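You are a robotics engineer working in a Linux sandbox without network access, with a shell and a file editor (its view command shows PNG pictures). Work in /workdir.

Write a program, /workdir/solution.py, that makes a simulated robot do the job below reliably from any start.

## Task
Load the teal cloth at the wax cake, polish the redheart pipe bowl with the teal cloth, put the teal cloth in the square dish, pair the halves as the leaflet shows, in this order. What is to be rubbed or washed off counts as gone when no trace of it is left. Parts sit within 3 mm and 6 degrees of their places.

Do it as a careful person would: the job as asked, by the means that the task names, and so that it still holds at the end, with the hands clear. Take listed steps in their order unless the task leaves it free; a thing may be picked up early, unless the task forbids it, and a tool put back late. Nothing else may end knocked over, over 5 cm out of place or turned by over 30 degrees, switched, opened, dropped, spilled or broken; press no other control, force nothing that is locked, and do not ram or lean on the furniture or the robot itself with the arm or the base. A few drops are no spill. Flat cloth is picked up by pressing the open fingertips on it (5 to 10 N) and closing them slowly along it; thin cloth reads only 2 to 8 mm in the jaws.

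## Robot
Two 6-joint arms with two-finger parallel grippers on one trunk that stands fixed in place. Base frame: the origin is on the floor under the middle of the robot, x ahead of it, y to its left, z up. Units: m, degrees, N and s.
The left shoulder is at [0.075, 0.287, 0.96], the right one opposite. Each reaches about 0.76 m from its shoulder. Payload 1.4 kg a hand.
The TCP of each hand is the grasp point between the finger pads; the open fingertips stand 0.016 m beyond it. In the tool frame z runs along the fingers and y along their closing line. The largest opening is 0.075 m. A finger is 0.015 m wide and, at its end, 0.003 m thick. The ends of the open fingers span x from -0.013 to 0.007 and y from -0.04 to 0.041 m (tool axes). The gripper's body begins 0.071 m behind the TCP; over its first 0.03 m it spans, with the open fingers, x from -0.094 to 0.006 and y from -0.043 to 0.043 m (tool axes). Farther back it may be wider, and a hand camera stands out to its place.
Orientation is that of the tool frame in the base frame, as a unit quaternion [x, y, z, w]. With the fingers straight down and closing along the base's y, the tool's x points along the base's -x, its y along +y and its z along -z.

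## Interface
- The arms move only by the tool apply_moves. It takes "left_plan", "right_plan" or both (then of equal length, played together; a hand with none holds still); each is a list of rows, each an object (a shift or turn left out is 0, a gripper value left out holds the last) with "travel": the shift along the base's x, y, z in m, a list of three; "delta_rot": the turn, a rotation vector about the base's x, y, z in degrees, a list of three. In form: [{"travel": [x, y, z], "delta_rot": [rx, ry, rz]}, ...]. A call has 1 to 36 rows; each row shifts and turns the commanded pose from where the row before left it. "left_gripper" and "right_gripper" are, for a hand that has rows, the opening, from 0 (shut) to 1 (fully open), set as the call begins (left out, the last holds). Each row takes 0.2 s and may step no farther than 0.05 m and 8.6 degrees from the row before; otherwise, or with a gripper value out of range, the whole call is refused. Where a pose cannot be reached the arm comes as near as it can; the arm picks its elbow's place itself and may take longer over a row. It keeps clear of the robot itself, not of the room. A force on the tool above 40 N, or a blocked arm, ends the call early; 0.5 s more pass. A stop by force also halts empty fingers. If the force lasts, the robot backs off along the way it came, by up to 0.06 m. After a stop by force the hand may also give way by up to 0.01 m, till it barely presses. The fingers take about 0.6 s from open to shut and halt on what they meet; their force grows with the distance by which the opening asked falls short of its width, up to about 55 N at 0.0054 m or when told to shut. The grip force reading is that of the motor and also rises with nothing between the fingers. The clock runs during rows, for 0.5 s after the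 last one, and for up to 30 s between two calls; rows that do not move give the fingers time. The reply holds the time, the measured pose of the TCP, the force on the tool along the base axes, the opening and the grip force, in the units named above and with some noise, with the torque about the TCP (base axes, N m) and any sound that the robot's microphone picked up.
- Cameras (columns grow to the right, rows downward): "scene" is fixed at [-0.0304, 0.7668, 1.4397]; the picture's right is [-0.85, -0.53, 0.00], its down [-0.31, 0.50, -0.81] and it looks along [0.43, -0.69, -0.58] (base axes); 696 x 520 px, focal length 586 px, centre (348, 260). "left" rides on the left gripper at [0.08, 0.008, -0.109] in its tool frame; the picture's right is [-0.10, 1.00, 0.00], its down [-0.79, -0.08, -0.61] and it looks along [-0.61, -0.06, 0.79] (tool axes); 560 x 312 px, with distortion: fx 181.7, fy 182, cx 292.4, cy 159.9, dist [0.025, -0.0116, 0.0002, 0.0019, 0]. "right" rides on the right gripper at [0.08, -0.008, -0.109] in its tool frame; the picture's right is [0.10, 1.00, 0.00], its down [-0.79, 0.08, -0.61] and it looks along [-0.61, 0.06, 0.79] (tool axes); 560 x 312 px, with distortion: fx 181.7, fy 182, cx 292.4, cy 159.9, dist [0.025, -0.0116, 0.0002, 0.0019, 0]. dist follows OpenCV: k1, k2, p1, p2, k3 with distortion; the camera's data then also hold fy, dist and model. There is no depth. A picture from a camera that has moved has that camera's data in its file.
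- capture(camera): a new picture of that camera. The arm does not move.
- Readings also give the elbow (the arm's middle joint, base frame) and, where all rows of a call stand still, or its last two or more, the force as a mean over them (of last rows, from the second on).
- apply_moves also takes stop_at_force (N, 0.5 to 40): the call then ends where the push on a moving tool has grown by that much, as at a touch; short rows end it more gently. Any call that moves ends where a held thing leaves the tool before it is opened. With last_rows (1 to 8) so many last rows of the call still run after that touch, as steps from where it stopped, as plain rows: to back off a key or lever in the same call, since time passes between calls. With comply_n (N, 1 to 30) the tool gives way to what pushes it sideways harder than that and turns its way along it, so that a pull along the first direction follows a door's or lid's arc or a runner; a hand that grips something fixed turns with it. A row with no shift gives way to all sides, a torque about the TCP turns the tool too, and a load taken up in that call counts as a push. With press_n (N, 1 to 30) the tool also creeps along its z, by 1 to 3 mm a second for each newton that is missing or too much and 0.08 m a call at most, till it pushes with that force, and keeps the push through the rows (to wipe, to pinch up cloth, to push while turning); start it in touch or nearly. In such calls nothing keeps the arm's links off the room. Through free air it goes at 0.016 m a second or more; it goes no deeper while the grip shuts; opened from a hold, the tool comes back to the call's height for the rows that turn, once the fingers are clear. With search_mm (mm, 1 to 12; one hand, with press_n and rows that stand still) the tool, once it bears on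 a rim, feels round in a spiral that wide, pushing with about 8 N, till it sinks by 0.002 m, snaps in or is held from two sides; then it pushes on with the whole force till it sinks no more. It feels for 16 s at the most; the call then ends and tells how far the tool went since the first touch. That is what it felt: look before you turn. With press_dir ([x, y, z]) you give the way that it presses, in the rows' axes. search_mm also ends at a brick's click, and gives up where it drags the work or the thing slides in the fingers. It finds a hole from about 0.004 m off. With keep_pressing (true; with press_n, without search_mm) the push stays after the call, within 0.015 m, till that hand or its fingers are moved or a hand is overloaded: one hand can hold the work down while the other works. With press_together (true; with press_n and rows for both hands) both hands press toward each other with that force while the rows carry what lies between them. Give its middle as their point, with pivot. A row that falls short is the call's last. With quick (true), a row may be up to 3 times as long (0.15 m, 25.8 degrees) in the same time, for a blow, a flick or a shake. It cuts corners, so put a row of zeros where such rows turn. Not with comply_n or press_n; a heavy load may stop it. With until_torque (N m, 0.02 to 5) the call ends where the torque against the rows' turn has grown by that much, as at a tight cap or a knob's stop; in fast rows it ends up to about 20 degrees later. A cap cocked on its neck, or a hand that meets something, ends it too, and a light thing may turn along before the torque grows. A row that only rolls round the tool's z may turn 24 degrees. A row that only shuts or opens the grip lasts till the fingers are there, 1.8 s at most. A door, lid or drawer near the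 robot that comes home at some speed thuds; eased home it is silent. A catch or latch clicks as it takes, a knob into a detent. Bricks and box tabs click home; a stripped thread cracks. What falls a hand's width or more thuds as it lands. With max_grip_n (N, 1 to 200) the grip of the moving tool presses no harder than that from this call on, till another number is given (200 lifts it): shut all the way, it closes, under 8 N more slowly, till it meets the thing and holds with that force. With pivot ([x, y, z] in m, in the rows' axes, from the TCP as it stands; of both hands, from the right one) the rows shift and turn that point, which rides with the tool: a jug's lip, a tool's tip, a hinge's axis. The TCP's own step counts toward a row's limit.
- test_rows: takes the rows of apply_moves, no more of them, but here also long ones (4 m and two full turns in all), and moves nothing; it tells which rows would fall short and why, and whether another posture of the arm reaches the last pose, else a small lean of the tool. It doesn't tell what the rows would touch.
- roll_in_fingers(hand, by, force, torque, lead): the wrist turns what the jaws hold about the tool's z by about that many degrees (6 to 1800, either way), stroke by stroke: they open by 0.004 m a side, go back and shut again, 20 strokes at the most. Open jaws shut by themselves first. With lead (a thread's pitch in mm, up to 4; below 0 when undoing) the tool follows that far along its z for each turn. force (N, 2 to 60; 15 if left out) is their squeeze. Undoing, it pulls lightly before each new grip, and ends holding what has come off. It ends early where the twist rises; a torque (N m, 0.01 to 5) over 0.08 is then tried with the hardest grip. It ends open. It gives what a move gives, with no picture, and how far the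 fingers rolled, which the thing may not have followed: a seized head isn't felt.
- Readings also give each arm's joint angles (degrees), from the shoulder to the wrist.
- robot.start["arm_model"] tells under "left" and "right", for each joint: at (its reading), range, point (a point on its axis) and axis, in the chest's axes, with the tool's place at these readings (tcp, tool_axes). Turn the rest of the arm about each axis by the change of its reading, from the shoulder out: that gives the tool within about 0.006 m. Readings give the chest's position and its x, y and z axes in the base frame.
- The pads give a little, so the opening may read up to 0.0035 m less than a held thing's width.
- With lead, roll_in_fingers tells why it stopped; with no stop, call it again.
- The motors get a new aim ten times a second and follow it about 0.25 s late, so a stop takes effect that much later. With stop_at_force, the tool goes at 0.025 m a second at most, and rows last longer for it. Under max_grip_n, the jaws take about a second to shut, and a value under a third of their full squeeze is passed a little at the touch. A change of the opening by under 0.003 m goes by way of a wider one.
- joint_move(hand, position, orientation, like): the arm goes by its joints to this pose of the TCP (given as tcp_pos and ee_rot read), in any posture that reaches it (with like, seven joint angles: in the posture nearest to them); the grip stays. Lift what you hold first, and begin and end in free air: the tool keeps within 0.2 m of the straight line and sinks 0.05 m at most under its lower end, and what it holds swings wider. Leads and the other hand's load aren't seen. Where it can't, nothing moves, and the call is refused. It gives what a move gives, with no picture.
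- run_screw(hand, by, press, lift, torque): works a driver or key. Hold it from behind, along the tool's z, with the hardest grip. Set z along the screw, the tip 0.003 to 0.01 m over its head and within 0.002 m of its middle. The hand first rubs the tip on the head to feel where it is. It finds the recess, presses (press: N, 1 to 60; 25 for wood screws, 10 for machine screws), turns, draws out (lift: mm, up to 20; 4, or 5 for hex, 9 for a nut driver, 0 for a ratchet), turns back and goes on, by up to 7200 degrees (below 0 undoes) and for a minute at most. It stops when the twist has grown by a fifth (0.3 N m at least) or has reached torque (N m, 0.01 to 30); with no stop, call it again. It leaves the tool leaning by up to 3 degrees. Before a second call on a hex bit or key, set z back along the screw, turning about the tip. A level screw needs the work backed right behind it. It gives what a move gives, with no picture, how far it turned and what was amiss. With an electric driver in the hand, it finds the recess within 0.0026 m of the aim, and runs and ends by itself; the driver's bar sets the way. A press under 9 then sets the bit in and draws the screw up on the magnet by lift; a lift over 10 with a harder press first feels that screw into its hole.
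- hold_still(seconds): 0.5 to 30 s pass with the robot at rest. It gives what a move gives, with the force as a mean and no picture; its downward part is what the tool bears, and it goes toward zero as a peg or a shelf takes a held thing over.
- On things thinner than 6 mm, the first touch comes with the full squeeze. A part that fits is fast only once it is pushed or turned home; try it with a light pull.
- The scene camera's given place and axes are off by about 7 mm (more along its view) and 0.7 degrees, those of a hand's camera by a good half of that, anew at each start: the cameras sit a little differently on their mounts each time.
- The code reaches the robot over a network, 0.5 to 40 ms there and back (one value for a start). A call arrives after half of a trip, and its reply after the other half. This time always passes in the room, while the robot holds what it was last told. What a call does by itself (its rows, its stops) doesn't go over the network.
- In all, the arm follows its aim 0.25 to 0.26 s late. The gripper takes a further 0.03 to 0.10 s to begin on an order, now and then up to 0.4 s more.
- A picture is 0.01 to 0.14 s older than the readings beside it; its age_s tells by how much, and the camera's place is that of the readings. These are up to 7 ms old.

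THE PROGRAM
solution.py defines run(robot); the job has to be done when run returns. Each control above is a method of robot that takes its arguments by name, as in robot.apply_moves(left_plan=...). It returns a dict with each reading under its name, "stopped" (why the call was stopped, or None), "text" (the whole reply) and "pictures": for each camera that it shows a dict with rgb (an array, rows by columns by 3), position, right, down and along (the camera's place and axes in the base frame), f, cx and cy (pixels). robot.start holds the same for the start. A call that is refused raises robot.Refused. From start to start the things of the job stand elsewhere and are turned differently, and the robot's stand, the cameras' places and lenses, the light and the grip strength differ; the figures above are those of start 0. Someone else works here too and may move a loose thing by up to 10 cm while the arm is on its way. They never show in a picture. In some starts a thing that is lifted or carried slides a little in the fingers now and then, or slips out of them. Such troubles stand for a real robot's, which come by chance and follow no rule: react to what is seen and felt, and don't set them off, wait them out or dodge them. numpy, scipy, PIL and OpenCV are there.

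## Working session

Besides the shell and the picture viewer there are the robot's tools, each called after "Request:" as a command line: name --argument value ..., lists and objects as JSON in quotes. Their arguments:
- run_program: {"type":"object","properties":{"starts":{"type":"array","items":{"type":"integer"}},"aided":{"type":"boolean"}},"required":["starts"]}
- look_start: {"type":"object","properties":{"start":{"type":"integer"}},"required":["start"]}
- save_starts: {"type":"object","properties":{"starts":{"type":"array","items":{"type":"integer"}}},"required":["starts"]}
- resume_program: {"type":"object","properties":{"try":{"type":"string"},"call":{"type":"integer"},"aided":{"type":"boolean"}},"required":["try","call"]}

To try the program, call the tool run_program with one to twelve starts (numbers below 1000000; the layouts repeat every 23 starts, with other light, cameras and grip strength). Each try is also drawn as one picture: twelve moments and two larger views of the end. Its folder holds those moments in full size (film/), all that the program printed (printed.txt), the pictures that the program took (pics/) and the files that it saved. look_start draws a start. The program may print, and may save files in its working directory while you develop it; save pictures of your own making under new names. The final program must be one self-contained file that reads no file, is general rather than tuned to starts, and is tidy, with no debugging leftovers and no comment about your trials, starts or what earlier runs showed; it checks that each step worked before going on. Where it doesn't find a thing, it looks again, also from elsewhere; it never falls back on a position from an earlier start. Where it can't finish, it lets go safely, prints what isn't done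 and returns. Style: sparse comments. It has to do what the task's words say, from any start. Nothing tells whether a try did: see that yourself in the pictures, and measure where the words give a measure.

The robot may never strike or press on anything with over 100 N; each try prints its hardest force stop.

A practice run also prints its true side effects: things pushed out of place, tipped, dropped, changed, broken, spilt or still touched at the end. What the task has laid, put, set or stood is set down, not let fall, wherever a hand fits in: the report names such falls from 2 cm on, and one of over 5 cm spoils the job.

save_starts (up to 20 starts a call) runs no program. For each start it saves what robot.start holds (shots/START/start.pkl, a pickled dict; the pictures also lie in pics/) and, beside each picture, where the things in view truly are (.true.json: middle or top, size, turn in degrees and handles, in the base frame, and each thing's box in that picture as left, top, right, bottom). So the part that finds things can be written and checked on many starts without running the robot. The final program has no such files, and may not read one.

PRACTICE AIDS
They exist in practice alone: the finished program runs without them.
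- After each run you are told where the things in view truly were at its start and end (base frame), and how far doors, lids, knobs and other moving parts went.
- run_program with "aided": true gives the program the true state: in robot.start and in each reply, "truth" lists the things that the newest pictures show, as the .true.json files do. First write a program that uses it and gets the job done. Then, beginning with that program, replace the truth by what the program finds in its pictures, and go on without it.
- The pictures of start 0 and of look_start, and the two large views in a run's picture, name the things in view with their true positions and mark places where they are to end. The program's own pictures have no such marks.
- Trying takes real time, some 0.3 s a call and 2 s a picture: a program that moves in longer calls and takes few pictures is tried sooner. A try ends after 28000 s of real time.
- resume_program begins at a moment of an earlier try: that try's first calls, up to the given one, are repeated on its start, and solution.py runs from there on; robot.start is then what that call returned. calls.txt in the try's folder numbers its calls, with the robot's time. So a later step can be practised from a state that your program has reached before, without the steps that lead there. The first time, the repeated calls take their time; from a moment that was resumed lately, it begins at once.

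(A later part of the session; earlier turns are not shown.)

Request:
run_program --starts '[38,39,43,44,42,25]'

```text
start 38: the program ran to its end; ended at 2477 s after 1288 calls; force stops 0; side effects: wj holly stem is still touched; picture: runs/033_start38/film.png
truly, at the start (base frame, m): teal cloth middle [0.455, -0.098, 0.742], its own corners [[0.408, -0.051, 0.742], [0.417, -0.15, 0.742], [0.501, -0.144, 0.742], [0.492, -0.045, 0.742]], 100% lying open; wax cake middle [0.34, -0.095, 0.755], turned -39.0 degrees; redheart pipe bowl middle [0.459, -0.408, 0.757], turned 53.0 degrees; square dish top [0.309, -0.258, 0.744], turned -108.0 degrees; boxwood pipe bowl middle [0.582, 0.274, 0.757], turned -161.0 degrees; boxwood pipe stem middle [0.433, -0.229, 0.745], turned 21.0 degrees; purpleheart pipe bowl middle [0.462, 0.227, 0.757], turned -124.0 degrees; purpleheart pipe stem middle [0.602, -0.236, 0.745], turned -19.0 degrees; holly pipe bowl middle [0.367, 0.276, 0.757], turned -80.0 degrees; holly pipe stem middle [0.529, -0.214, 0.745], turned 17.0 degrees; ebony pipe bowl middle [0.382, 0.005, 0.757], turned 85.0 degrees; ebony pipe stem middle [0.691, -0.239, 0.745], turned -38.0 degrees; redheart pipe stem middle [0.558, -0.318, 0.745], turned -1.0 degrees; square dish middle [0.309, -0.258, 0.748], turned -108.0 degrees; small drill bush middle [0.425, 0.389, 0.758], turned -90.0 degrees
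truly, at the end (base frame, m): teal cloth middle [0.308, -0.257, 0.756], its own corners [[0.262, -0.261, 0.75], [0.264, -0.276, 0.747], [0.345, -0.29, 0.748], [0.342, -0.278, 0.745]], 46% lying open; wax cake middle [0.34, -0.095, 0.755], turned -39.0 degrees; redheart pipe bowl middle [0.585, -0.114, 0.767], turned 0.0 degrees; square dish top [0.309, -0.258, 0.744], turned -108.0 degrees; boxwood pipe bowl middle [0.585, 0.134, 0.767], turned 0.0 degrees; boxwood pipe stem middle [0.585, 0.135, 0.783], turned 0.0 degrees; purpleheart pipe bowl middle [0.585, 0.072, 0.767], turned -1.0 degrees; purpleheart pipe stem middle [0.585, 0.071, 0.784], turned 0.0 degrees; holly pipe bowl middle [0.585, 0.009, 0.767], turned 0.0 degrees; holly pipe stem middle [0.267, -0.39, 0.902], turned 1.0 degrees; ebony pipe bowl middle [0.585, -0.052, 0.767], turned 0.0 degrees; ebony pipe stem middle [0.585, -0.051, 0.783], turned 1.0 degrees; redheart pipe stem middle [0.585, -0.114, 0.783], turned 0.0 degrees; square dish middle [0.309, -0.258, 0.748], turned -108.0 degrees; small drill bush middle [0.425, 0.389, 0.758], turned -90.0 degrees; small drill bush middle [0.425, 0.431, 0.758], turned -90.0 degrees
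Setback: the holly bowl has moved.
Setback: the holly stem does not go into its place.
Setback while clearing the hands: the right arm fell short of its path.
Setback while clearing the hands: the right arm fell short of its path.
Setback while clearing the hands: the right arm fell short of its path.
Setback: the holly stem was not found.
Setback while clearing the hands: the right arm fell short of its path.
Setback while clearing the hands: the right arm fell short of its path.
Setback while clearing the hands: the right arm fell short of its path.
Setback: the holly stem was not found.
Setback while clearing the hands: the right arm fell short of its path.
Setback while clearing the hands: the right arm fell short of its path.
Setback while clearing the hands: the right arm fell short of its path.
Setback: the holly stem was not found.
Setback while clearing the hands: the right arm fell short of its path.
Setback while clearing the hands: the right arm fell short of its path.
Setback while clearing the hands: the right arm fell short of its path.
Setback: the holly stem was not found.
Setback while clearing the hands: the right arm fell short of its path.
Setback while clearing the hands: the right arm fell short of its path.
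Setback while clearing the hands: the right arm fell short of its path.
Setback: the holly stem was not found.
Setback while clearing the hands: the right arm fell short of its path.
Setback while clearing the hands: the right arm fell short of its path.
Setback while clearing the hands: the right arm fell short of its path.
Setback: the holly stem was not found.
Setback while clearing the hands: the right arm fell short of its path.
Setback while clearing the hands: the right arm fell short of its path.
Setback while clearing the hands: the right arm fell short of its path.
Setback: these are not in their places: holly stem.
Setback while clearing the hands: the right arm fell short of its path.
Setback while clearing the hands: the right arm fell short of its path.
Setback while clearing the hands: the right arm fell short of its path.
Setback: the right arm fell short of its path.
Setback while clearing the hands: the right arm fell short of its path.
Setback while clearing the hands: the right arm fell short of its path.
Setback while clearing the hands: the right arm fell short of its path.
Not done: pairing the halves (the right arm fell short of its path)

start 39: the program ran to its end; ended at 782 s after 348 calls; force stops 0; side effects: none; picture: runs/033_start39/film.png
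truly, at the start (base frame, m): teal cloth middle [0.455, -0.098, 0.742], its own corners [[0.408, -0.051, 0.742], [0.417, -0.15, 0.742], [0.501, -0.144, 0.742], [0.492, -0.045, 0.742]], 100% lying open; wax cake middle [0.349, -0.078, 0.755], turned 91.0 degrees; redheart pipe bowl middle [0.414, -0.429, 0.757], turned 177.0 degrees; square dish top [0.253, -0.329, 0.744], turned -114.0 degrees; boxwood pipe bowl middle [0.502, 0.207, 0.757], turned 117.0 degrees; boxwood pipe stem middle [0.41, -0.223, 0.745], turned 30.0 degrees; purpleheart pipe bowl middle [0.375, 0.33, 0.757], turned 142.0 degrees; purpleheart pipe stem middle [0.586, -0.255, 0.745], turned -1.0 degrees; holly pipe bowl middle [0.526, 0.312, 0.757], turned 44.0 degrees; holly pipe stem middle [0.514, -0.219, 0.745], turned 9.0 degrees; ebony pipe bowl middle [0.337, 0.049, 0.757], turned 41.0 degrees; ebony pipe stem middle [0.701, -0.279, 0.745], turned -24.0 degrees; redheart pipe stem middle [0.611, -0.319, 0.745], turned 9.0 degrees; small drill bush middle [0.425, 0.389, 0.758], turned -90.0 degrees; small drill bush middle [0.425, 0.431, 0.758], turned -90.0 degrees; square dish middle [0.253, -0.329, 0.748], turned -114.0 degrees
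truly, at the end (base frame, m): teal cloth middle [0.47, -0.132, 0.751], its own corners [[0.427, -0.135, 0.742], [0.444, -0.181, 0.742], [0.523, -0.149, 0.743], [0.504, -0.103, 0.742]], 65% lying open; wax cake middle [0.349, -0.078, 0.755], turned 91.0 degrees; redheart pipe bowl middle [0.397, 0.14, 0.757], turned -98.0 degrees; square dish top [0.253, -0.329, 0.744], turned -114.0 degrees; boxwood pipe bowl middle [0.502, 0.207, 0.757], turned 117.0 degrees; boxwood pipe stem middle [0.41, -0.223, 0.745], turned 30.0 degrees; purpleheart pipe bowl middle [0.375, 0.33, 0.757], turned 142.0 degrees; purpleheart pipe stem middle [0.586, -0.255, 0.745], turned -1.0 degrees; holly pipe bowl middle [0.526, 0.312, 0.757], turned 44.0 degrees; holly pipe stem middle [0.514, -0.219, 0.745], turned 9.0 degrees; ebony pipe bowl middle [0.337, 0.049, 0.757], turned 41.0 degrees; ebony pipe stem middle [0.701, -0.279, 0.745], turned -24.0 degrees; redheart pipe stem middle [0.611, -0.319, 0.745], turned 9.0 degrees; square dish middle [0.253, -0.329, 0.748], turned -114.0 degrees; small drill bush middle [0.425, 0.389, 0.758], turned -90.0 degrees; small drill bush middle [0.425, 0.431, 0.758], turned -90.0 degrees
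Setback: the cloth does not stay on the bowl.
Setback: the dish was not found.
Setback: the dish was not found.
Setback: the dish was not found.
Setback: the right hand cannot get at the dish.
Setback: the right hand cannot get at the dish.
Setback: the right hand cannot get at the dish.
Not done: putting the cloth in the dish; pairing the halves (the right hand cannot get at the dish)

start 43: the program ran to its end; ended at 927 s after 575 calls; force stops 0; side effects: none; picture: runs/033_start43/film.png
truly, at the start (base frame, m): teal cloth middle [0.505, -0.148, 0.742], its own corners [[0.458, -0.101, 0.742], [0.467, -0.2, 0.742], [0.551, -0.195, 0.742], [0.542, -0.095, 0.742]], 100% lying open; wax cake middle [0.316, -0.15, 0.755], turned -127.0 degrees; redheart pipe bowl middle [0.573, -0.44, 0.757], turned 59.0 degrees; square dish top [0.345, -0.36, 0.744], turned -93.0 degrees; boxwood pipe bowl middle [0.536, 0.059, 0.757], turned -59.0 degrees; boxwood pipe stem middle [0.448, -0.27, 0.745], turned 2.0 degrees; purpleheart pipe bowl middle [0.384, 0.194, 0.757], turned 128.0 degrees; purpleheart pipe stem middle [0.651, -0.25, 0.745], turned -1.0 degrees; holly pipe bowl middle [0.555, 0.192, 0.757], turned -18.0 degrees; holly pipe stem middle [0.537, -0.236, 0.745], turned -26.0 degrees; ebony pipe bowl middle [0.328, 0.068, 0.757], turned 5.0 degrees; ebony pipe stem middle [0.724, -0.26, 0.745], turned 5.0 degrees; redheart pipe stem middle [0.477, -0.342, 0.745], turned -9.0 degrees; square dish middle [0.345, -0.36, 0.748], turned -93.0 degrees
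truly, at the end (base frame, m): teal cloth middle [0.344, -0.362, 0.75], its own corners [[0.304, -0.311, 0.753], [0.302, -0.409, 0.746], [0.386, -0.408, 0.749], [0.384, -0.321, 0.745]], 92% lying open; wax cake middle [0.316, -0.15, 0.755], turned -127.0 degrees; redheart pipe bowl middle [0.635, -0.164, 0.767], turned 0.0 degrees; square dish top [0.345, -0.36, 0.744], turned -93.0 degrees; boxwood pipe bowl middle [0.635, 0.084, 0.767], turned 0.0 degrees; boxwood pipe stem middle [0.636, 0.084, 0.783], turned 0.0 degrees; purpleheart pipe bowl middle [0.635, 0.022, 0.767], turned 0.0 degrees; purpleheart pipe stem middle [0.634, 0.023, 0.784], turned 0.0 degrees; holly pipe bowl middle [0.635, -0.04, 0.767], turned 0.0 degrees; holly pipe stem middle [0.635, -0.041, 0.783], turned 0.0 degrees; ebony pipe bowl middle [0.635, -0.102, 0.767], turned 0.0 degrees; ebony pipe stem middle [0.635, -0.102, 0.783], turned 0.0 degrees; redheart pipe stem middle [0.635, -0.164, 0.783], turned 0.0 degrees; square dish middle [0.345, -0.36, 0.748], turned -93.0 degrees; small drill bush middle [0.475, 0.381, 0.758], turned -90.0 degrees; small drill bush middle [0.475, 0.339, 0.758], turned -90.0 degrees
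Setback: the redheart bowl has moved.
Setback: the right arm cannot reach that far.
Done.

start 44: the program ran to its end; ended at 1087 s after 655 calls; force stops 0; side effects: none; picture: runs/033_start44/film.png
truly, at the start (base frame, m): teal cloth middle [0.505, -0.048, 0.742], its own corners [[0.458, -0.001, 0.742], [0.467, -0.1, 0.742], [0.551, -0.095, 0.742], [0.542, 0.005, 0.742]], 100% lying open; wax cake middle [0.371, -0.146, 0.755], turned -32.0 degrees; redheart pipe bowl middle [0.545, -0.313, 0.757], turned -172.0 degrees; square dish top [0.312, -0.307, 0.744], turned -92.0 degrees; boxwood pipe bowl middle [0.582, 0.269, 0.757], turned 171.0 degrees; boxwood pipe stem middle [0.465, -0.253, 0.745], turned 6.0 degrees; purpleheart pipe bowl middle [0.382, 0.344, 0.757], turned 99.0 degrees; purpleheart pipe stem middle [0.658, -0.135, 0.745], turned 1.0 degrees; holly pipe bowl middle [0.511, 0.381, 0.757], turned -169.0 degrees; holly pipe stem middle [0.525, -0.162, 0.745], turned 30.0 degrees; ebony pipe bowl middle [0.448, 0.108, 0.757], turned -143.0 degrees; ebony pipe stem middle [0.694, -0.26, 0.745], turned 1.0 degrees; redheart pipe stem middle [0.587, -0.243, 0.745], turned 24.0 degrees; square dish middle [0.312, -0.307, 0.748], turned -92.0 degrees; small drill bush middle [0.475, 0.439, 0.758], turned -90.0 degrees; small drill bush middle [0.475, 0.481, 0.758], turned -90.0 degrees
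truly, at the end (base frame, m): teal cloth middle [0.31, -0.314, 0.756], its own corners [[0.266, -0.32, 0.751], [0.27, -0.342, 0.745], [0.353, -0.342, 0.747], [0.347, -0.318, 0.746]], 48% lying open; wax cake middle [0.371, -0.145, 0.755], turned -32.0 degrees; redheart pipe bowl middle [0.635, -0.064, 0.767], turned 0.0 degrees; square dish top [0.312, -0.307, 0.744], turned -92.0 degrees; boxwood pipe bowl middle [0.635, 0.184, 0.767], turned 0.0 degrees; boxwood pipe stem middle [0.636, 0.185, 0.783], turned 0.0 degrees; purpleheart pipe bowl middle [0.635, 0.121, 0.767], turned 0.0 degrees; purpleheart pipe stem middle [0.636, 0.122, 0.783], turned 0.0 degrees; holly pipe bowl middle [0.635, 0.059, 0.767], turned 0.0 degrees; holly pipe stem middle [0.635, 0.059, 0.784], turned 1.0 degrees; ebony pipe bowl middle [0.635, -0.003, 0.767], turned 0.0 degrees; ebony pipe stem middle [0.635, -0.003, 0.784], turned 0.0 degrees; redheart pipe stem middle [0.635, -0.065, 0.783], turned 0.0 degrees; square dish middle [0.312, -0.307, 0.748], turned -92.0 degrees; small drill bush middle [0.475, 0.439, 0.758], turned -90.0 degrees; small drill bush middle [0.475, 0.481, 0.758], turned -90.0 degrees
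Setback: the holly bowl is not where it was.
Setback: the redheart stem has moved.
Done.

start 42: the program ran to its end; ended at 289 s after 148 calls; force stops 0; side effects: none; picture: runs/033_start42/film.png
truly, at the start (base frame, m): teal cloth middle [0.455, 0.002, 0.742], its own corners [[0.408, 0.049, 0.742], [0.417, -0.05, 0.742], [0.501, -0.044, 0.742], [0.492, 0.055, 0.742]], 100% lying open; wax cake middle [0.359, -0.013, 0.755], turned 35.0 degrees; redheart pipe bowl middle [0.558, -0.264, 0.757], turned 169.0 degrees; square dish top [0.236, -0.232, 0.744], turned -99.0 degrees; boxwood pipe bowl middle [0.544, 0.305, 0.757], turned -72.0 degrees; boxwood pipe stem middle [0.408, -0.131, 0.745], turned -6.0 degrees; purpleheart pipe bowl middle [0.433, 0.326, 0.757], turned 163.0 degrees; purpleheart pipe stem middle [0.604, -0.076, 0.745], turned -5.0 degrees; holly pipe bowl middle [0.77, 0.352, 0.757], turned 179.0 degrees; holly pipe stem middle [0.527, -0.075, 0.745], turned -7.0 degrees; ebony pipe bowl middle [0.437, 0.228, 0.757], turned 164.0 degrees; ebony pipe stem middle [0.598, -0.186, 0.745], turned 10.0 degrees; redheart pipe stem middle [0.512, -0.135, 0.745], turned -10.0 degrees; square dish middle [0.236, -0.232, 0.748], turned -99.0 degrees
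truly, at the end (base frame, m): teal cloth middle [0.311, -0.095, 0.751], its own corners [[0.269, -0.088, 0.757], [0.269, -0.12, 0.742], [0.354, -0.122, 0.742], [0.35, -0.084, 0.741]], 49% lying open; wax cake middle [0.359, -0.013, 0.755], turned 35.0 degrees; redheart pipe bowl middle [0.437, -0.221, 0.757], turned -74.0 degrees; square dish top [0.236, -0.232, 0.744], turned -99.0 degrees; boxwood pipe bowl middle [0.544, 0.305, 0.757], turned -72.0 degrees; boxwood pipe stem middle [0.408, -0.131, 0.745], turned -6.0 degrees; purpleheart pipe bowl middle [0.433, 0.326, 0.757], turned 163.0 degrees; purpleheart pipe stem middle [0.604, -0.076, 0.745], turned -5.0 degrees; holly pipe bowl middle [0.77, 0.352, 0.757], turned 179.0 degrees; holly pipe stem middle [0.527, -0.075, 0.745], turned -7.0 degrees; ebony pipe bowl middle [0.437, 0.228, 0.757], turned 164.0 degrees; ebony pipe stem middle [0.598, -0.186, 0.745], turned 10.0 degrees; redheart pipe stem middle [0.512, -0.135, 0.745], turned -10.0 degrees; square dish middle [0.236, -0.232, 0.748], turned -99.0 degrees; small drill bush middle [0.425, 0.489, 0.758], turned -90.0 degrees; small drill bush middle [0.425, 0.531, 0.758], turned -90.0 degrees
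Setback: the right hand cannot get at the dish.
Setback: the right hand cannot get at the dish.
Setback: the right hand cannot get at the dish.
Setback: the right hand cannot get at the dish.
Setback: the right hand cannot get at the dish.
Setback: the right hand cannot get at the dish.
Not done: putting the cloth in the dish; pairing the halves (the right hand cannot get at the dish)

start 25: the program ran to its end; ended at 1068 s after 683 calls; force stops 0; side effects: none; picture: runs/033_start25/film.png
truly, at the start (base frame, m): teal cloth middle [0.505, -0.098, 0.742], its own corners [[0.458, -0.051, 0.742], [0.467, -0.15, 0.742], [0.551, -0.145, 0.742], [0.542, -0.045, 0.742]], 100% lying open; wax cake middle [0.329, -0.025, 0.755], turned 134.0 degrees; redheart pipe bowl middle [0.462, -0.429, 0.757], turned -81.0 degrees; square dish top [0.324, -0.382, 0.744], turned -88.0 degrees; boxwood pipe bowl middle [0.553, 0.222, 0.757], turned -131.0 degrees; boxwood pipe stem middle [0.438, -0.298, 0.745], turned 6.0 degrees; purpleheart pipe bowl middle [0.46, 0.268, 0.757], turned -26.0 degrees; purpleheart pipe stem middle [0.633, -0.181, 0.745], turned 16.0 degrees; holly pipe bowl middle [0.746, 0.256, 0.757], turned 11.0 degrees; holly pipe stem middle [0.507, -0.185, 0.745], turned -2.0 degrees; ebony pipe bowl middle [0.47, 0.048, 0.757], turned 66.0 degrees; ebony pipe stem middle [0.685, -0.301, 0.745], turned -25.0 degrees; redheart pipe stem middle [0.515, -0.275, 0.745], turned 18.0 degrees; square dish middle [0.324, -0.382, 0.748], turned -88.0 degrees; small drill bush middle [0.475, 0.389, 0.758], turned -90.0 degrees; small drill bush middle [0.475, 0.431, 0.758], turned -90.0 degrees
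truly, at the end (base frame, m): teal cloth middle [0.324, -0.383, 0.75], its own corners [[0.282, -0.336, 0.75], [0.289, -0.433, 0.746], [0.371, -0.419, 0.752], [0.363, -0.344, 0.746]], 89% lying open; wax cake middle [0.329, -0.025, 0.755], turned 134.0 degrees; redheart pipe bowl middle [0.635, -0.114, 0.767], turned -1.0 degrees; square dish top [0.324, -0.382, 0.744], turned -88.0 degrees; boxwood pipe bowl middle [0.635, 0.134, 0.767], turned -1.0 degrees; boxwood pipe stem middle [0.636, 0.134, 0.783], turned 0.0 degrees; purpleheart pipe bowl middle [0.635, 0.072, 0.767], turned -1.0 degrees; purpleheart pipe stem middle [0.635, 0.072, 0.783], turned -1.0 degrees; holly pipe bowl middle [0.635, 0.01, 0.767], turned 0.0 degrees; holly pipe stem middle [0.634, 0.01, 0.784], turned 0.0 degrees; ebony pipe bowl middle [0.635, -0.052, 0.767], turned 0.0 degrees; ebony pipe stem middle [0.635, -0.052, 0.783], turned 0.0 degrees; redheart pipe stem middle [0.635, -0.114, 0.783], turned -1.0 degrees; square dish middle [0.324, -0.382, 0.748], turned -88.0 degrees; small drill bush middle [0.475, 0.389, 0.758], turned -90.0 degrees; small drill bush middle [0.475, 0.431, 0.758], turned -90.0 degrees
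Setback: the ebony stem does not go into its place.
Done.
```

```bash
cd /workdir; cat src/d_arms.py
```

```text
from c_view import *

# Degrees by which a joint's command leads its link on the way down and up, and half the play between motor and link.
LAG = np.array([[-0.68, -1.2, -1.35, -1.4, -1.05, -1.1], [0.63, 1., 1.1, 1.15, 1.05, 1.1]])
PLAY = np.array([0.21, 0.06, 0.05, 0.04, 0.12, 0.12])
STIFFNESS = np.radians([80., 80., 80., 10., 10., 10.])
OPEN, CRUISE = 0.075, 0.072
# With the elbow straighter than this, the arm steers badly and its force reading soars.
BENT = 44


class Trouble(Exception):
    """A step did not go as planned."""


class Calibration:
    """Kalman filter for where the hands truly are, in a frame that is pinned to the rack.

    Its state: the robot's x, y and heading, then for each arm six joint offsets and a twist that holds only locally.
    """
    LOCAL = spread(1.3, 0.35)

    def __init__(self):
        arm = block_diag(np.diag([1., 1.2, 1.5, 2.5, 2.5, 3.]) ** 2, self.LOCAL)
        self.x, self.P = np.zeros(27), block_diag(np.diag([0.012, 0.012, 0.7]) ** 2, arm, arm)
        self.last = {1: np.zeros(6), -1: np.zeros(6)}

    @staticmethod
    def block(side):
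        return (slice(3, 9), slice(9, 15)) if side > 0 else (slice(15, 21), slice(21, 27))

    @staticmethod
    def base(x):
        return pose(rz(x[..., 2]), x[..., :3] * (1, 1, 0))

    @staticmethod
    def sag(q):
        return np.sin(np.radians(q)) * (0, 0.5, 0, 0, 0, 0)

    def tool(self, side, q, x=None):
        x = self.x if x is None else x
        offsets, local = self.block(side)
        return nudged(self.base(x) @ fk(side, q + self.sag(q) + x[..., offsets]), x[..., local])

    def joints(self, side, T):
        offsets, local = self.block(side)
        q = ik(side, inv(self.base(self.x)) @ nudged(T, -self.x[local])) - self.x[offsets]
        return q - self.sag(q)

    def advance(self, side, q):
        local = self.block(side)[1]
        keep = np.ones(27)
        keep[local] = kept = 0.85 * np.exp(-norm(q - self.last[side]) / 40)
        self.x, self.P = self.x * keep, self.P * np.outer(keep, keep)
        self.P[local, local] += (1 - kept ** 2) * self.LOCAL
        self.last[side] = q

    def shake(self, side):
        """After a touch the links may lie anywhere in their play."""
        local = self.block(side)[1]
        self.P[local, local] += self.LOCAL

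    def expect(self, side, q, mount):
        """The camera's pose, its covariance and how it depends on the state."""
        T = self.tool(side, q) @ mount
        J = between(T, self.tool(side, q, self.x + 1e-4 * np.eye(27)) @ mount).T * 1e4
        return T, J @ self.P @ J.T + spread(0.02, 0.005), J

    def learn(self, side, q, mount, T, cov):
        _, S, J = self.expect(side, q, mount)
        K = self.P @ J.T @ inv(S)
        for _ in range(3):
            self.x = self.x + K @ between(self.tool(side, q) @ mount, T)
        self.P = self.P - K @ (S - cov) @ K.T


class Arm:
    """Rows shift the commanded pose, so that is tracked here, along with the friction and play of the joints."""

    def __init__(self, robot, name, calibration, arms):
        self.robot, self.name, self.side, self.calibration, self.arms = robot, name, SIDE[name], calibration, arms
        self.q = None
        self.read(robot.start)
        self.command, self.learnt = fk(self.side, self.q), np.zeros((2, 6))
        self.mount = inv(self.command) @ View(robot.start['pictures'][name]).T
        self.held, self.steadying, self.astray, self.mishaps = None, False, False, []

    def read(self, reply):
        self.gap = reply[self.name + '_finger_gap']
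        self.force = np.array(reply[self.name + '_contact_force'])
        j, s = reply[self.name + '_joint angles'], self.side
        q = np.array([-s * j[0], j[1], j[3], j[4], s * (j[5] - 90), s * j[6]])
        # The pose is read more finely than the joints are.
        T = pose(Rotation.from_quat(reply[self.name + '_ee_rot']).as_matrix(), reply[self.name + '_tcp_pos'])
        weight = np.array([5e3, 5e3, 5e3, 14, 14, 14])
        J = np.vstack([between(fk(s, q), fk(s, q + 0.01 * np.eye(6))).T * 100 * weight[:, None], np.eye(6) * 25])
        motor = q + np.linalg.lstsq(J, np.r_[between(fk(s, q), T) * weight, np.zeros(6)], rcond=None)[0]
        self.q = motor if self.q is None else np.clip(self.q, motor - PLAY, motor + PLAY)

    @property
    def T(self):
        return self.calibration.tool(self.side, self.q)

    def joints(self, T):
        return self.calibration.joints(self.side, T)

    def lag(self, q):
        """The shoulder's friction grows with its load."""
        return LAG + self.learnt + np.outer((-1.3, 1.2), np.eye(6)[1]) * np.sin(np.radians(q[1]))

    def last_turn(self, commands):
        """Where each link last turns round on its way through these commands."""
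        link, turned, way = self.q, self.q, np.zeros(6)
        for command in commands:
            step = np.clip(link, *(command - self.lag(link)[::-1])) - link
            turned = np.where(step * way < 0, link, turned)
            link, way = link + step, np.where(step != 0, step, way)
        return turned

    def call(self, control, **arguments):
        try:
            reply = getattr(self.robot, control)(**arguments)
        except self.robot.Refused as refusal:
            raise Trouble(f'a move of the {self.name} arm was refused: {refusal}')
        for arm in self.arms:
            arm.read(reply)
            if reply['stopped']:
                arm.command, arm.astray = fk(arm.side, arm.q), True
        if reply['stopped']:
            raise Trouble(f'the {self.name} arm was stopped: {reply["stopped"]}')
        return reply

    def send(self, joints=(), rest=0, opening=None, **options):
        """Commands these joint angles, one a row."""
        joints = np.clip(np.reshape(joints, (-1, 6)), Q_LOW - 4, Q_HIGH + 4)
        poses, rows = [self.command] + list(fk(self.side, joints)), []
        for A, B in zip(poses, poses[1:]):
            step = between(A, B)
            n = int(max(1, np.ceil(norm(step[:3]) / 0.049), np.ceil(norm(step[3:]) / 8.5)))
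            rows += [{'travel': (step[:3] / n).tolist(), 'delta_rot': (step[3:] / n).tolist()}] * n
        rows += [{}] * rest
        if opening is not None:
            options[self.name + '_gripper'] = float(np.clip(opening / OPEN, 0, 1))
        turned = self.last_turn(joints)
        for i in range(0, len(rows), 36):
            self.q = turned
            reply = self.call('apply_moves', **{self.name + '_plan': rows[i:i + 36]}, **options)
            if 'out of reach' in reply['text'] or 'short' in reply['text']:
                self.command, self.astray = fk(self.side, self.q), True
                self.resync()
                raise Trouble(f'the {self.name} arm fell short of its path')
        self.command = poses[-1]

    def jump(self, q):
        """A move by joints, which sets the commanded pose outright."""
        T = fk(self.side, q)
        self.call('joint_move', hand=self.name, position=T[:3, 3].tolist(), orientation=Rotation.from_matrix(T[:3, :3]).as_quat().tolist())
        self.command, self.astray = T, False

    def resync(self):
        """Makes the command known again. Moves by joints are refused close to the robot, so the hand may have to back away."""
        for step in ((0.012, 0, 0.004), (0.012, 0.01, 0.006), (0, 0.012, 0.012)):
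            try:
                return self.jump(self.q)
            except Trouble:
                self.call('apply_moves', **{self.name + '_plan': [{'travel': np.multiply(step, (1, self.side, 1)).tolist()}] * 3})
                self.command = fk(self.side, self.q)

    def follow(self, path, touching=False, **options):
        """Leads each joint by its friction, so that the links follow the path. For a touch, idle joints are eased."""
        path = np.reshape(path, (-1, 6))
        if not np.isfinite(path).all():
            raise Trouble(f'the {self.name} arm cannot reach that far')
        q, turned, command = self.q, self.q, self.eased() if touching else ik(self.side, self.command)
        way, commands = np.zeros(6, int), []
        for goal in path:
            moves = np.abs(goal - q) > 0.05
            turned = np.where(moves & (np.sign(goal - q) != way), q, turned)
            way = np.where(moves, np.sign(goal - q), way).astype(int)
            lag = self.lag(goal)[(way > 0) * 1, range(6)]
            if not commands and len(path) > 1:
                commands.append(np.where(moves, q + lag - 0.25 * way, command))
            command, q = np.where(moves, goal + lag, command), np.where(moves, goal, q)
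            commands.append(command)
        self.send(commands, **options)
        if touching:
            self.calibration.shake(self.side)
        elif self.q[2] > BENT and np.abs(np.clip(self.q, *(command - self.lag(self.q)[::-1])) - self.q).max() > 1.8:
            self.astray = True
        for j in np.flatnonzero((np.abs(q - turned) > 0.8) & (not touching)):
            self.learnt[int(way[j] > 0), j] += 0.2 * np.clip(q[j] - self.q[j], -1, 1)
        self.learnt = np.clip(self.learnt, -0.9, 0.9)

    def line(self, goal, step, start=None):
        """Joint angles along a straight line, easing off at the end."""
        start = self.T if start is None else start
        way = between(start, goal)
        n = int(max(1, np.ceil(norm(way[:3]) / step), np.ceil(norm(way[3:]) / 7)))
        s = np.arange(1, n + 1) / n
        if norm(way[:3]) > 0.006 * n:
            s = np.r_[s[:-1], 1 - 0.4 / n, 1 - 0.12 / n, 1]
        return self.joints(blend(start, goal, s))

    def go(self, goal, step=0.03, **options):
        self.follow(self.line(self.within_reach(goal), step), rest=1, **options)

    def lowest(self, T):
        """Height over the table of the lowest point of the hand and its load."""
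        balls = hand_balls(self.gap, self.side)
        low = (apply(T, balls[:, :3])[..., 2] - balls[:, 3]).min(-1)
        if self.held:
            low = np.minimum(low, apply(T @ self.held.T, self.held.shape.points)[..., 2].min(-1))
        return low - TABLE

    def within_reach(self, T, aloft=False):
        """The pose, or the nearest one that leans the hand farther out. With a load or aloft, the elbow is kept bent."""
        point = self.held.T[:3, 3] if self.held else TIP
        outward = rz(np.degrees(np.arctan2(T[1, 3] - 0.3 * self.side, T[0, 3] - 0.06)))[:, 1]
        axis = T[:3, 1] * np.sign(T[:3, 1] @ outward) if abs(T[:3, 1] @ outward) > 0.5 else outward
        leans = np.arange(0, 20, 0.25)
        leaned = nudged(T @ shift(*point), np.outer(leans, np.r_[0, 0, 0, -axis])) @ shift(*-point)
        q = self.joints(leaned)
        worth = np.minimum(q[:, 2], BENT if aloft or self.held else 0) - 4.5 * np.maximum(leans - 5, 0)
        return leaned[np.where(joint_room(q) >= 0, worth, -np.inf).argmax()]

    def rise(self, height, step=0.02):
        if self.lowest(self.T) < height - 0.008:
            self.go(self.within_reach(shift(z=height - self.lowest(self.T)) @ self.T, True), step)

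    def travel(self, goal, height=CRUISE, **options):
        """Up, across by the joints with the hand kept above the things, and down to the goal."""
        self.rise(height)
        if self.astray:
            trace('RESYNC', self.name)  # dev
            self.resync()
        goal = self.within_reach(goal, True)
        above = self.within_reach(shift(z=max(0, height - self.lowest(goal))) @ goal, True)
        way = self.joints(above) - self.q
        if not np.isfinite(way).all():
            raise Trouble(f'the {self.name} arm cannot reach that far')
        n = int(np.ceil(np.abs(way * (1.3, 1, 0.8, 0.7, 0.7, 0.6)).max() / (4.5 if self.held else 7)))
        s = np.r_[0.4 / n, np.arange(1, n) / n, 1 - 0.45 / n, 1 - 0.12 / n, 1]
        path = self.q + s[:, None] * way
        T = self.calibration.tool(self.side, path)
        lift = np.clip(height - self.lowest(T), 0, 0.4 * np.minimum(s, 1 - s))
        raised = self.joints(pose(p=np.outer(lift, UP)) @ T)
        swung = path + np.outer(np.degrees(lift / 0.5), (0, -1, 0, 1, 0, 0))
        path = np.where(((joint_room(raised) > -2) & (raised[:, 2] > BENT - 1))[:, None], raised, swung)
        if above[2, 3] > goal[2, 3] + 0.002:
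            path = np.vstack([path, self.line(goal, 0.012, above)])
        self.follow(path, **options)

    def eased(self):
        """The command that takes the push off the joints without moving them."""
        return self.q + self.lag(self.q).mean(0)

    def relax(self, **options):
        self.send(self.eased(), **options)

    def grip(self, opening, force=200):
        self.send(rest=6 if opening == 0 else 3, opening=opening, max_grip_n=force)

    def lean(self, q, force, point):
        """The joint angles to aim at so that a point of the tool pushes with a force."""
        P = apply(fk(self.side, q + 0.01 * np.eye(7, 6, -1)), [point])[:, 0]
        return q + (P[1:] - P[0]) @ force / np.radians(0.01) / STIFFNESS

    def miss(self, goal, point, q=None):
        here = self.calibration.tool(self.side, self.q if q is None else q)
        return between(here @ shift(*point), goal @ shift(*point))

    def correction(self, goal, point, within, free):
        """Joint angles that bring a point of the tool nearest to where the goal has it."""
        q = self.q.copy()
        for _ in range(2):
            miss = self.miss(goal, point, q)
            J = ((miss - self.miss(goal, point, q + 0.01 * np.eye(6))) * 100 / within).T[:, free]
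            q[free] += np.linalg.solve(J.T @ J + 0.03 * np.eye(len(free)), J.T @ (miss / within))
        return q

    def settle(self, goal, point, mm, deg, tries=4):
        """Small steps onto the goal, which tells how many it took. Joints that move in big jerks are the last resort."""
        goal, within = self.within_reach(goal), np.sqrt(np.diag(spread(mm, deg)))
        for step in range(tries):
            if np.abs(self.miss(goal, point) / within).max() < 1:
                return step
            for free in ([4, 5], [1, 4, 5], [0, 4, 5], [0, 1, 4, 5], [0, 1, 3, 4, 5], [0, 1, 2, 3, 4, 5]):
                q = self.correction(goal, point, within, free)
                if np.abs(self.miss(goal, point, q) / within).max() < 0.8:
                    break
            self.follow(q, rest=1)
        return tries
```

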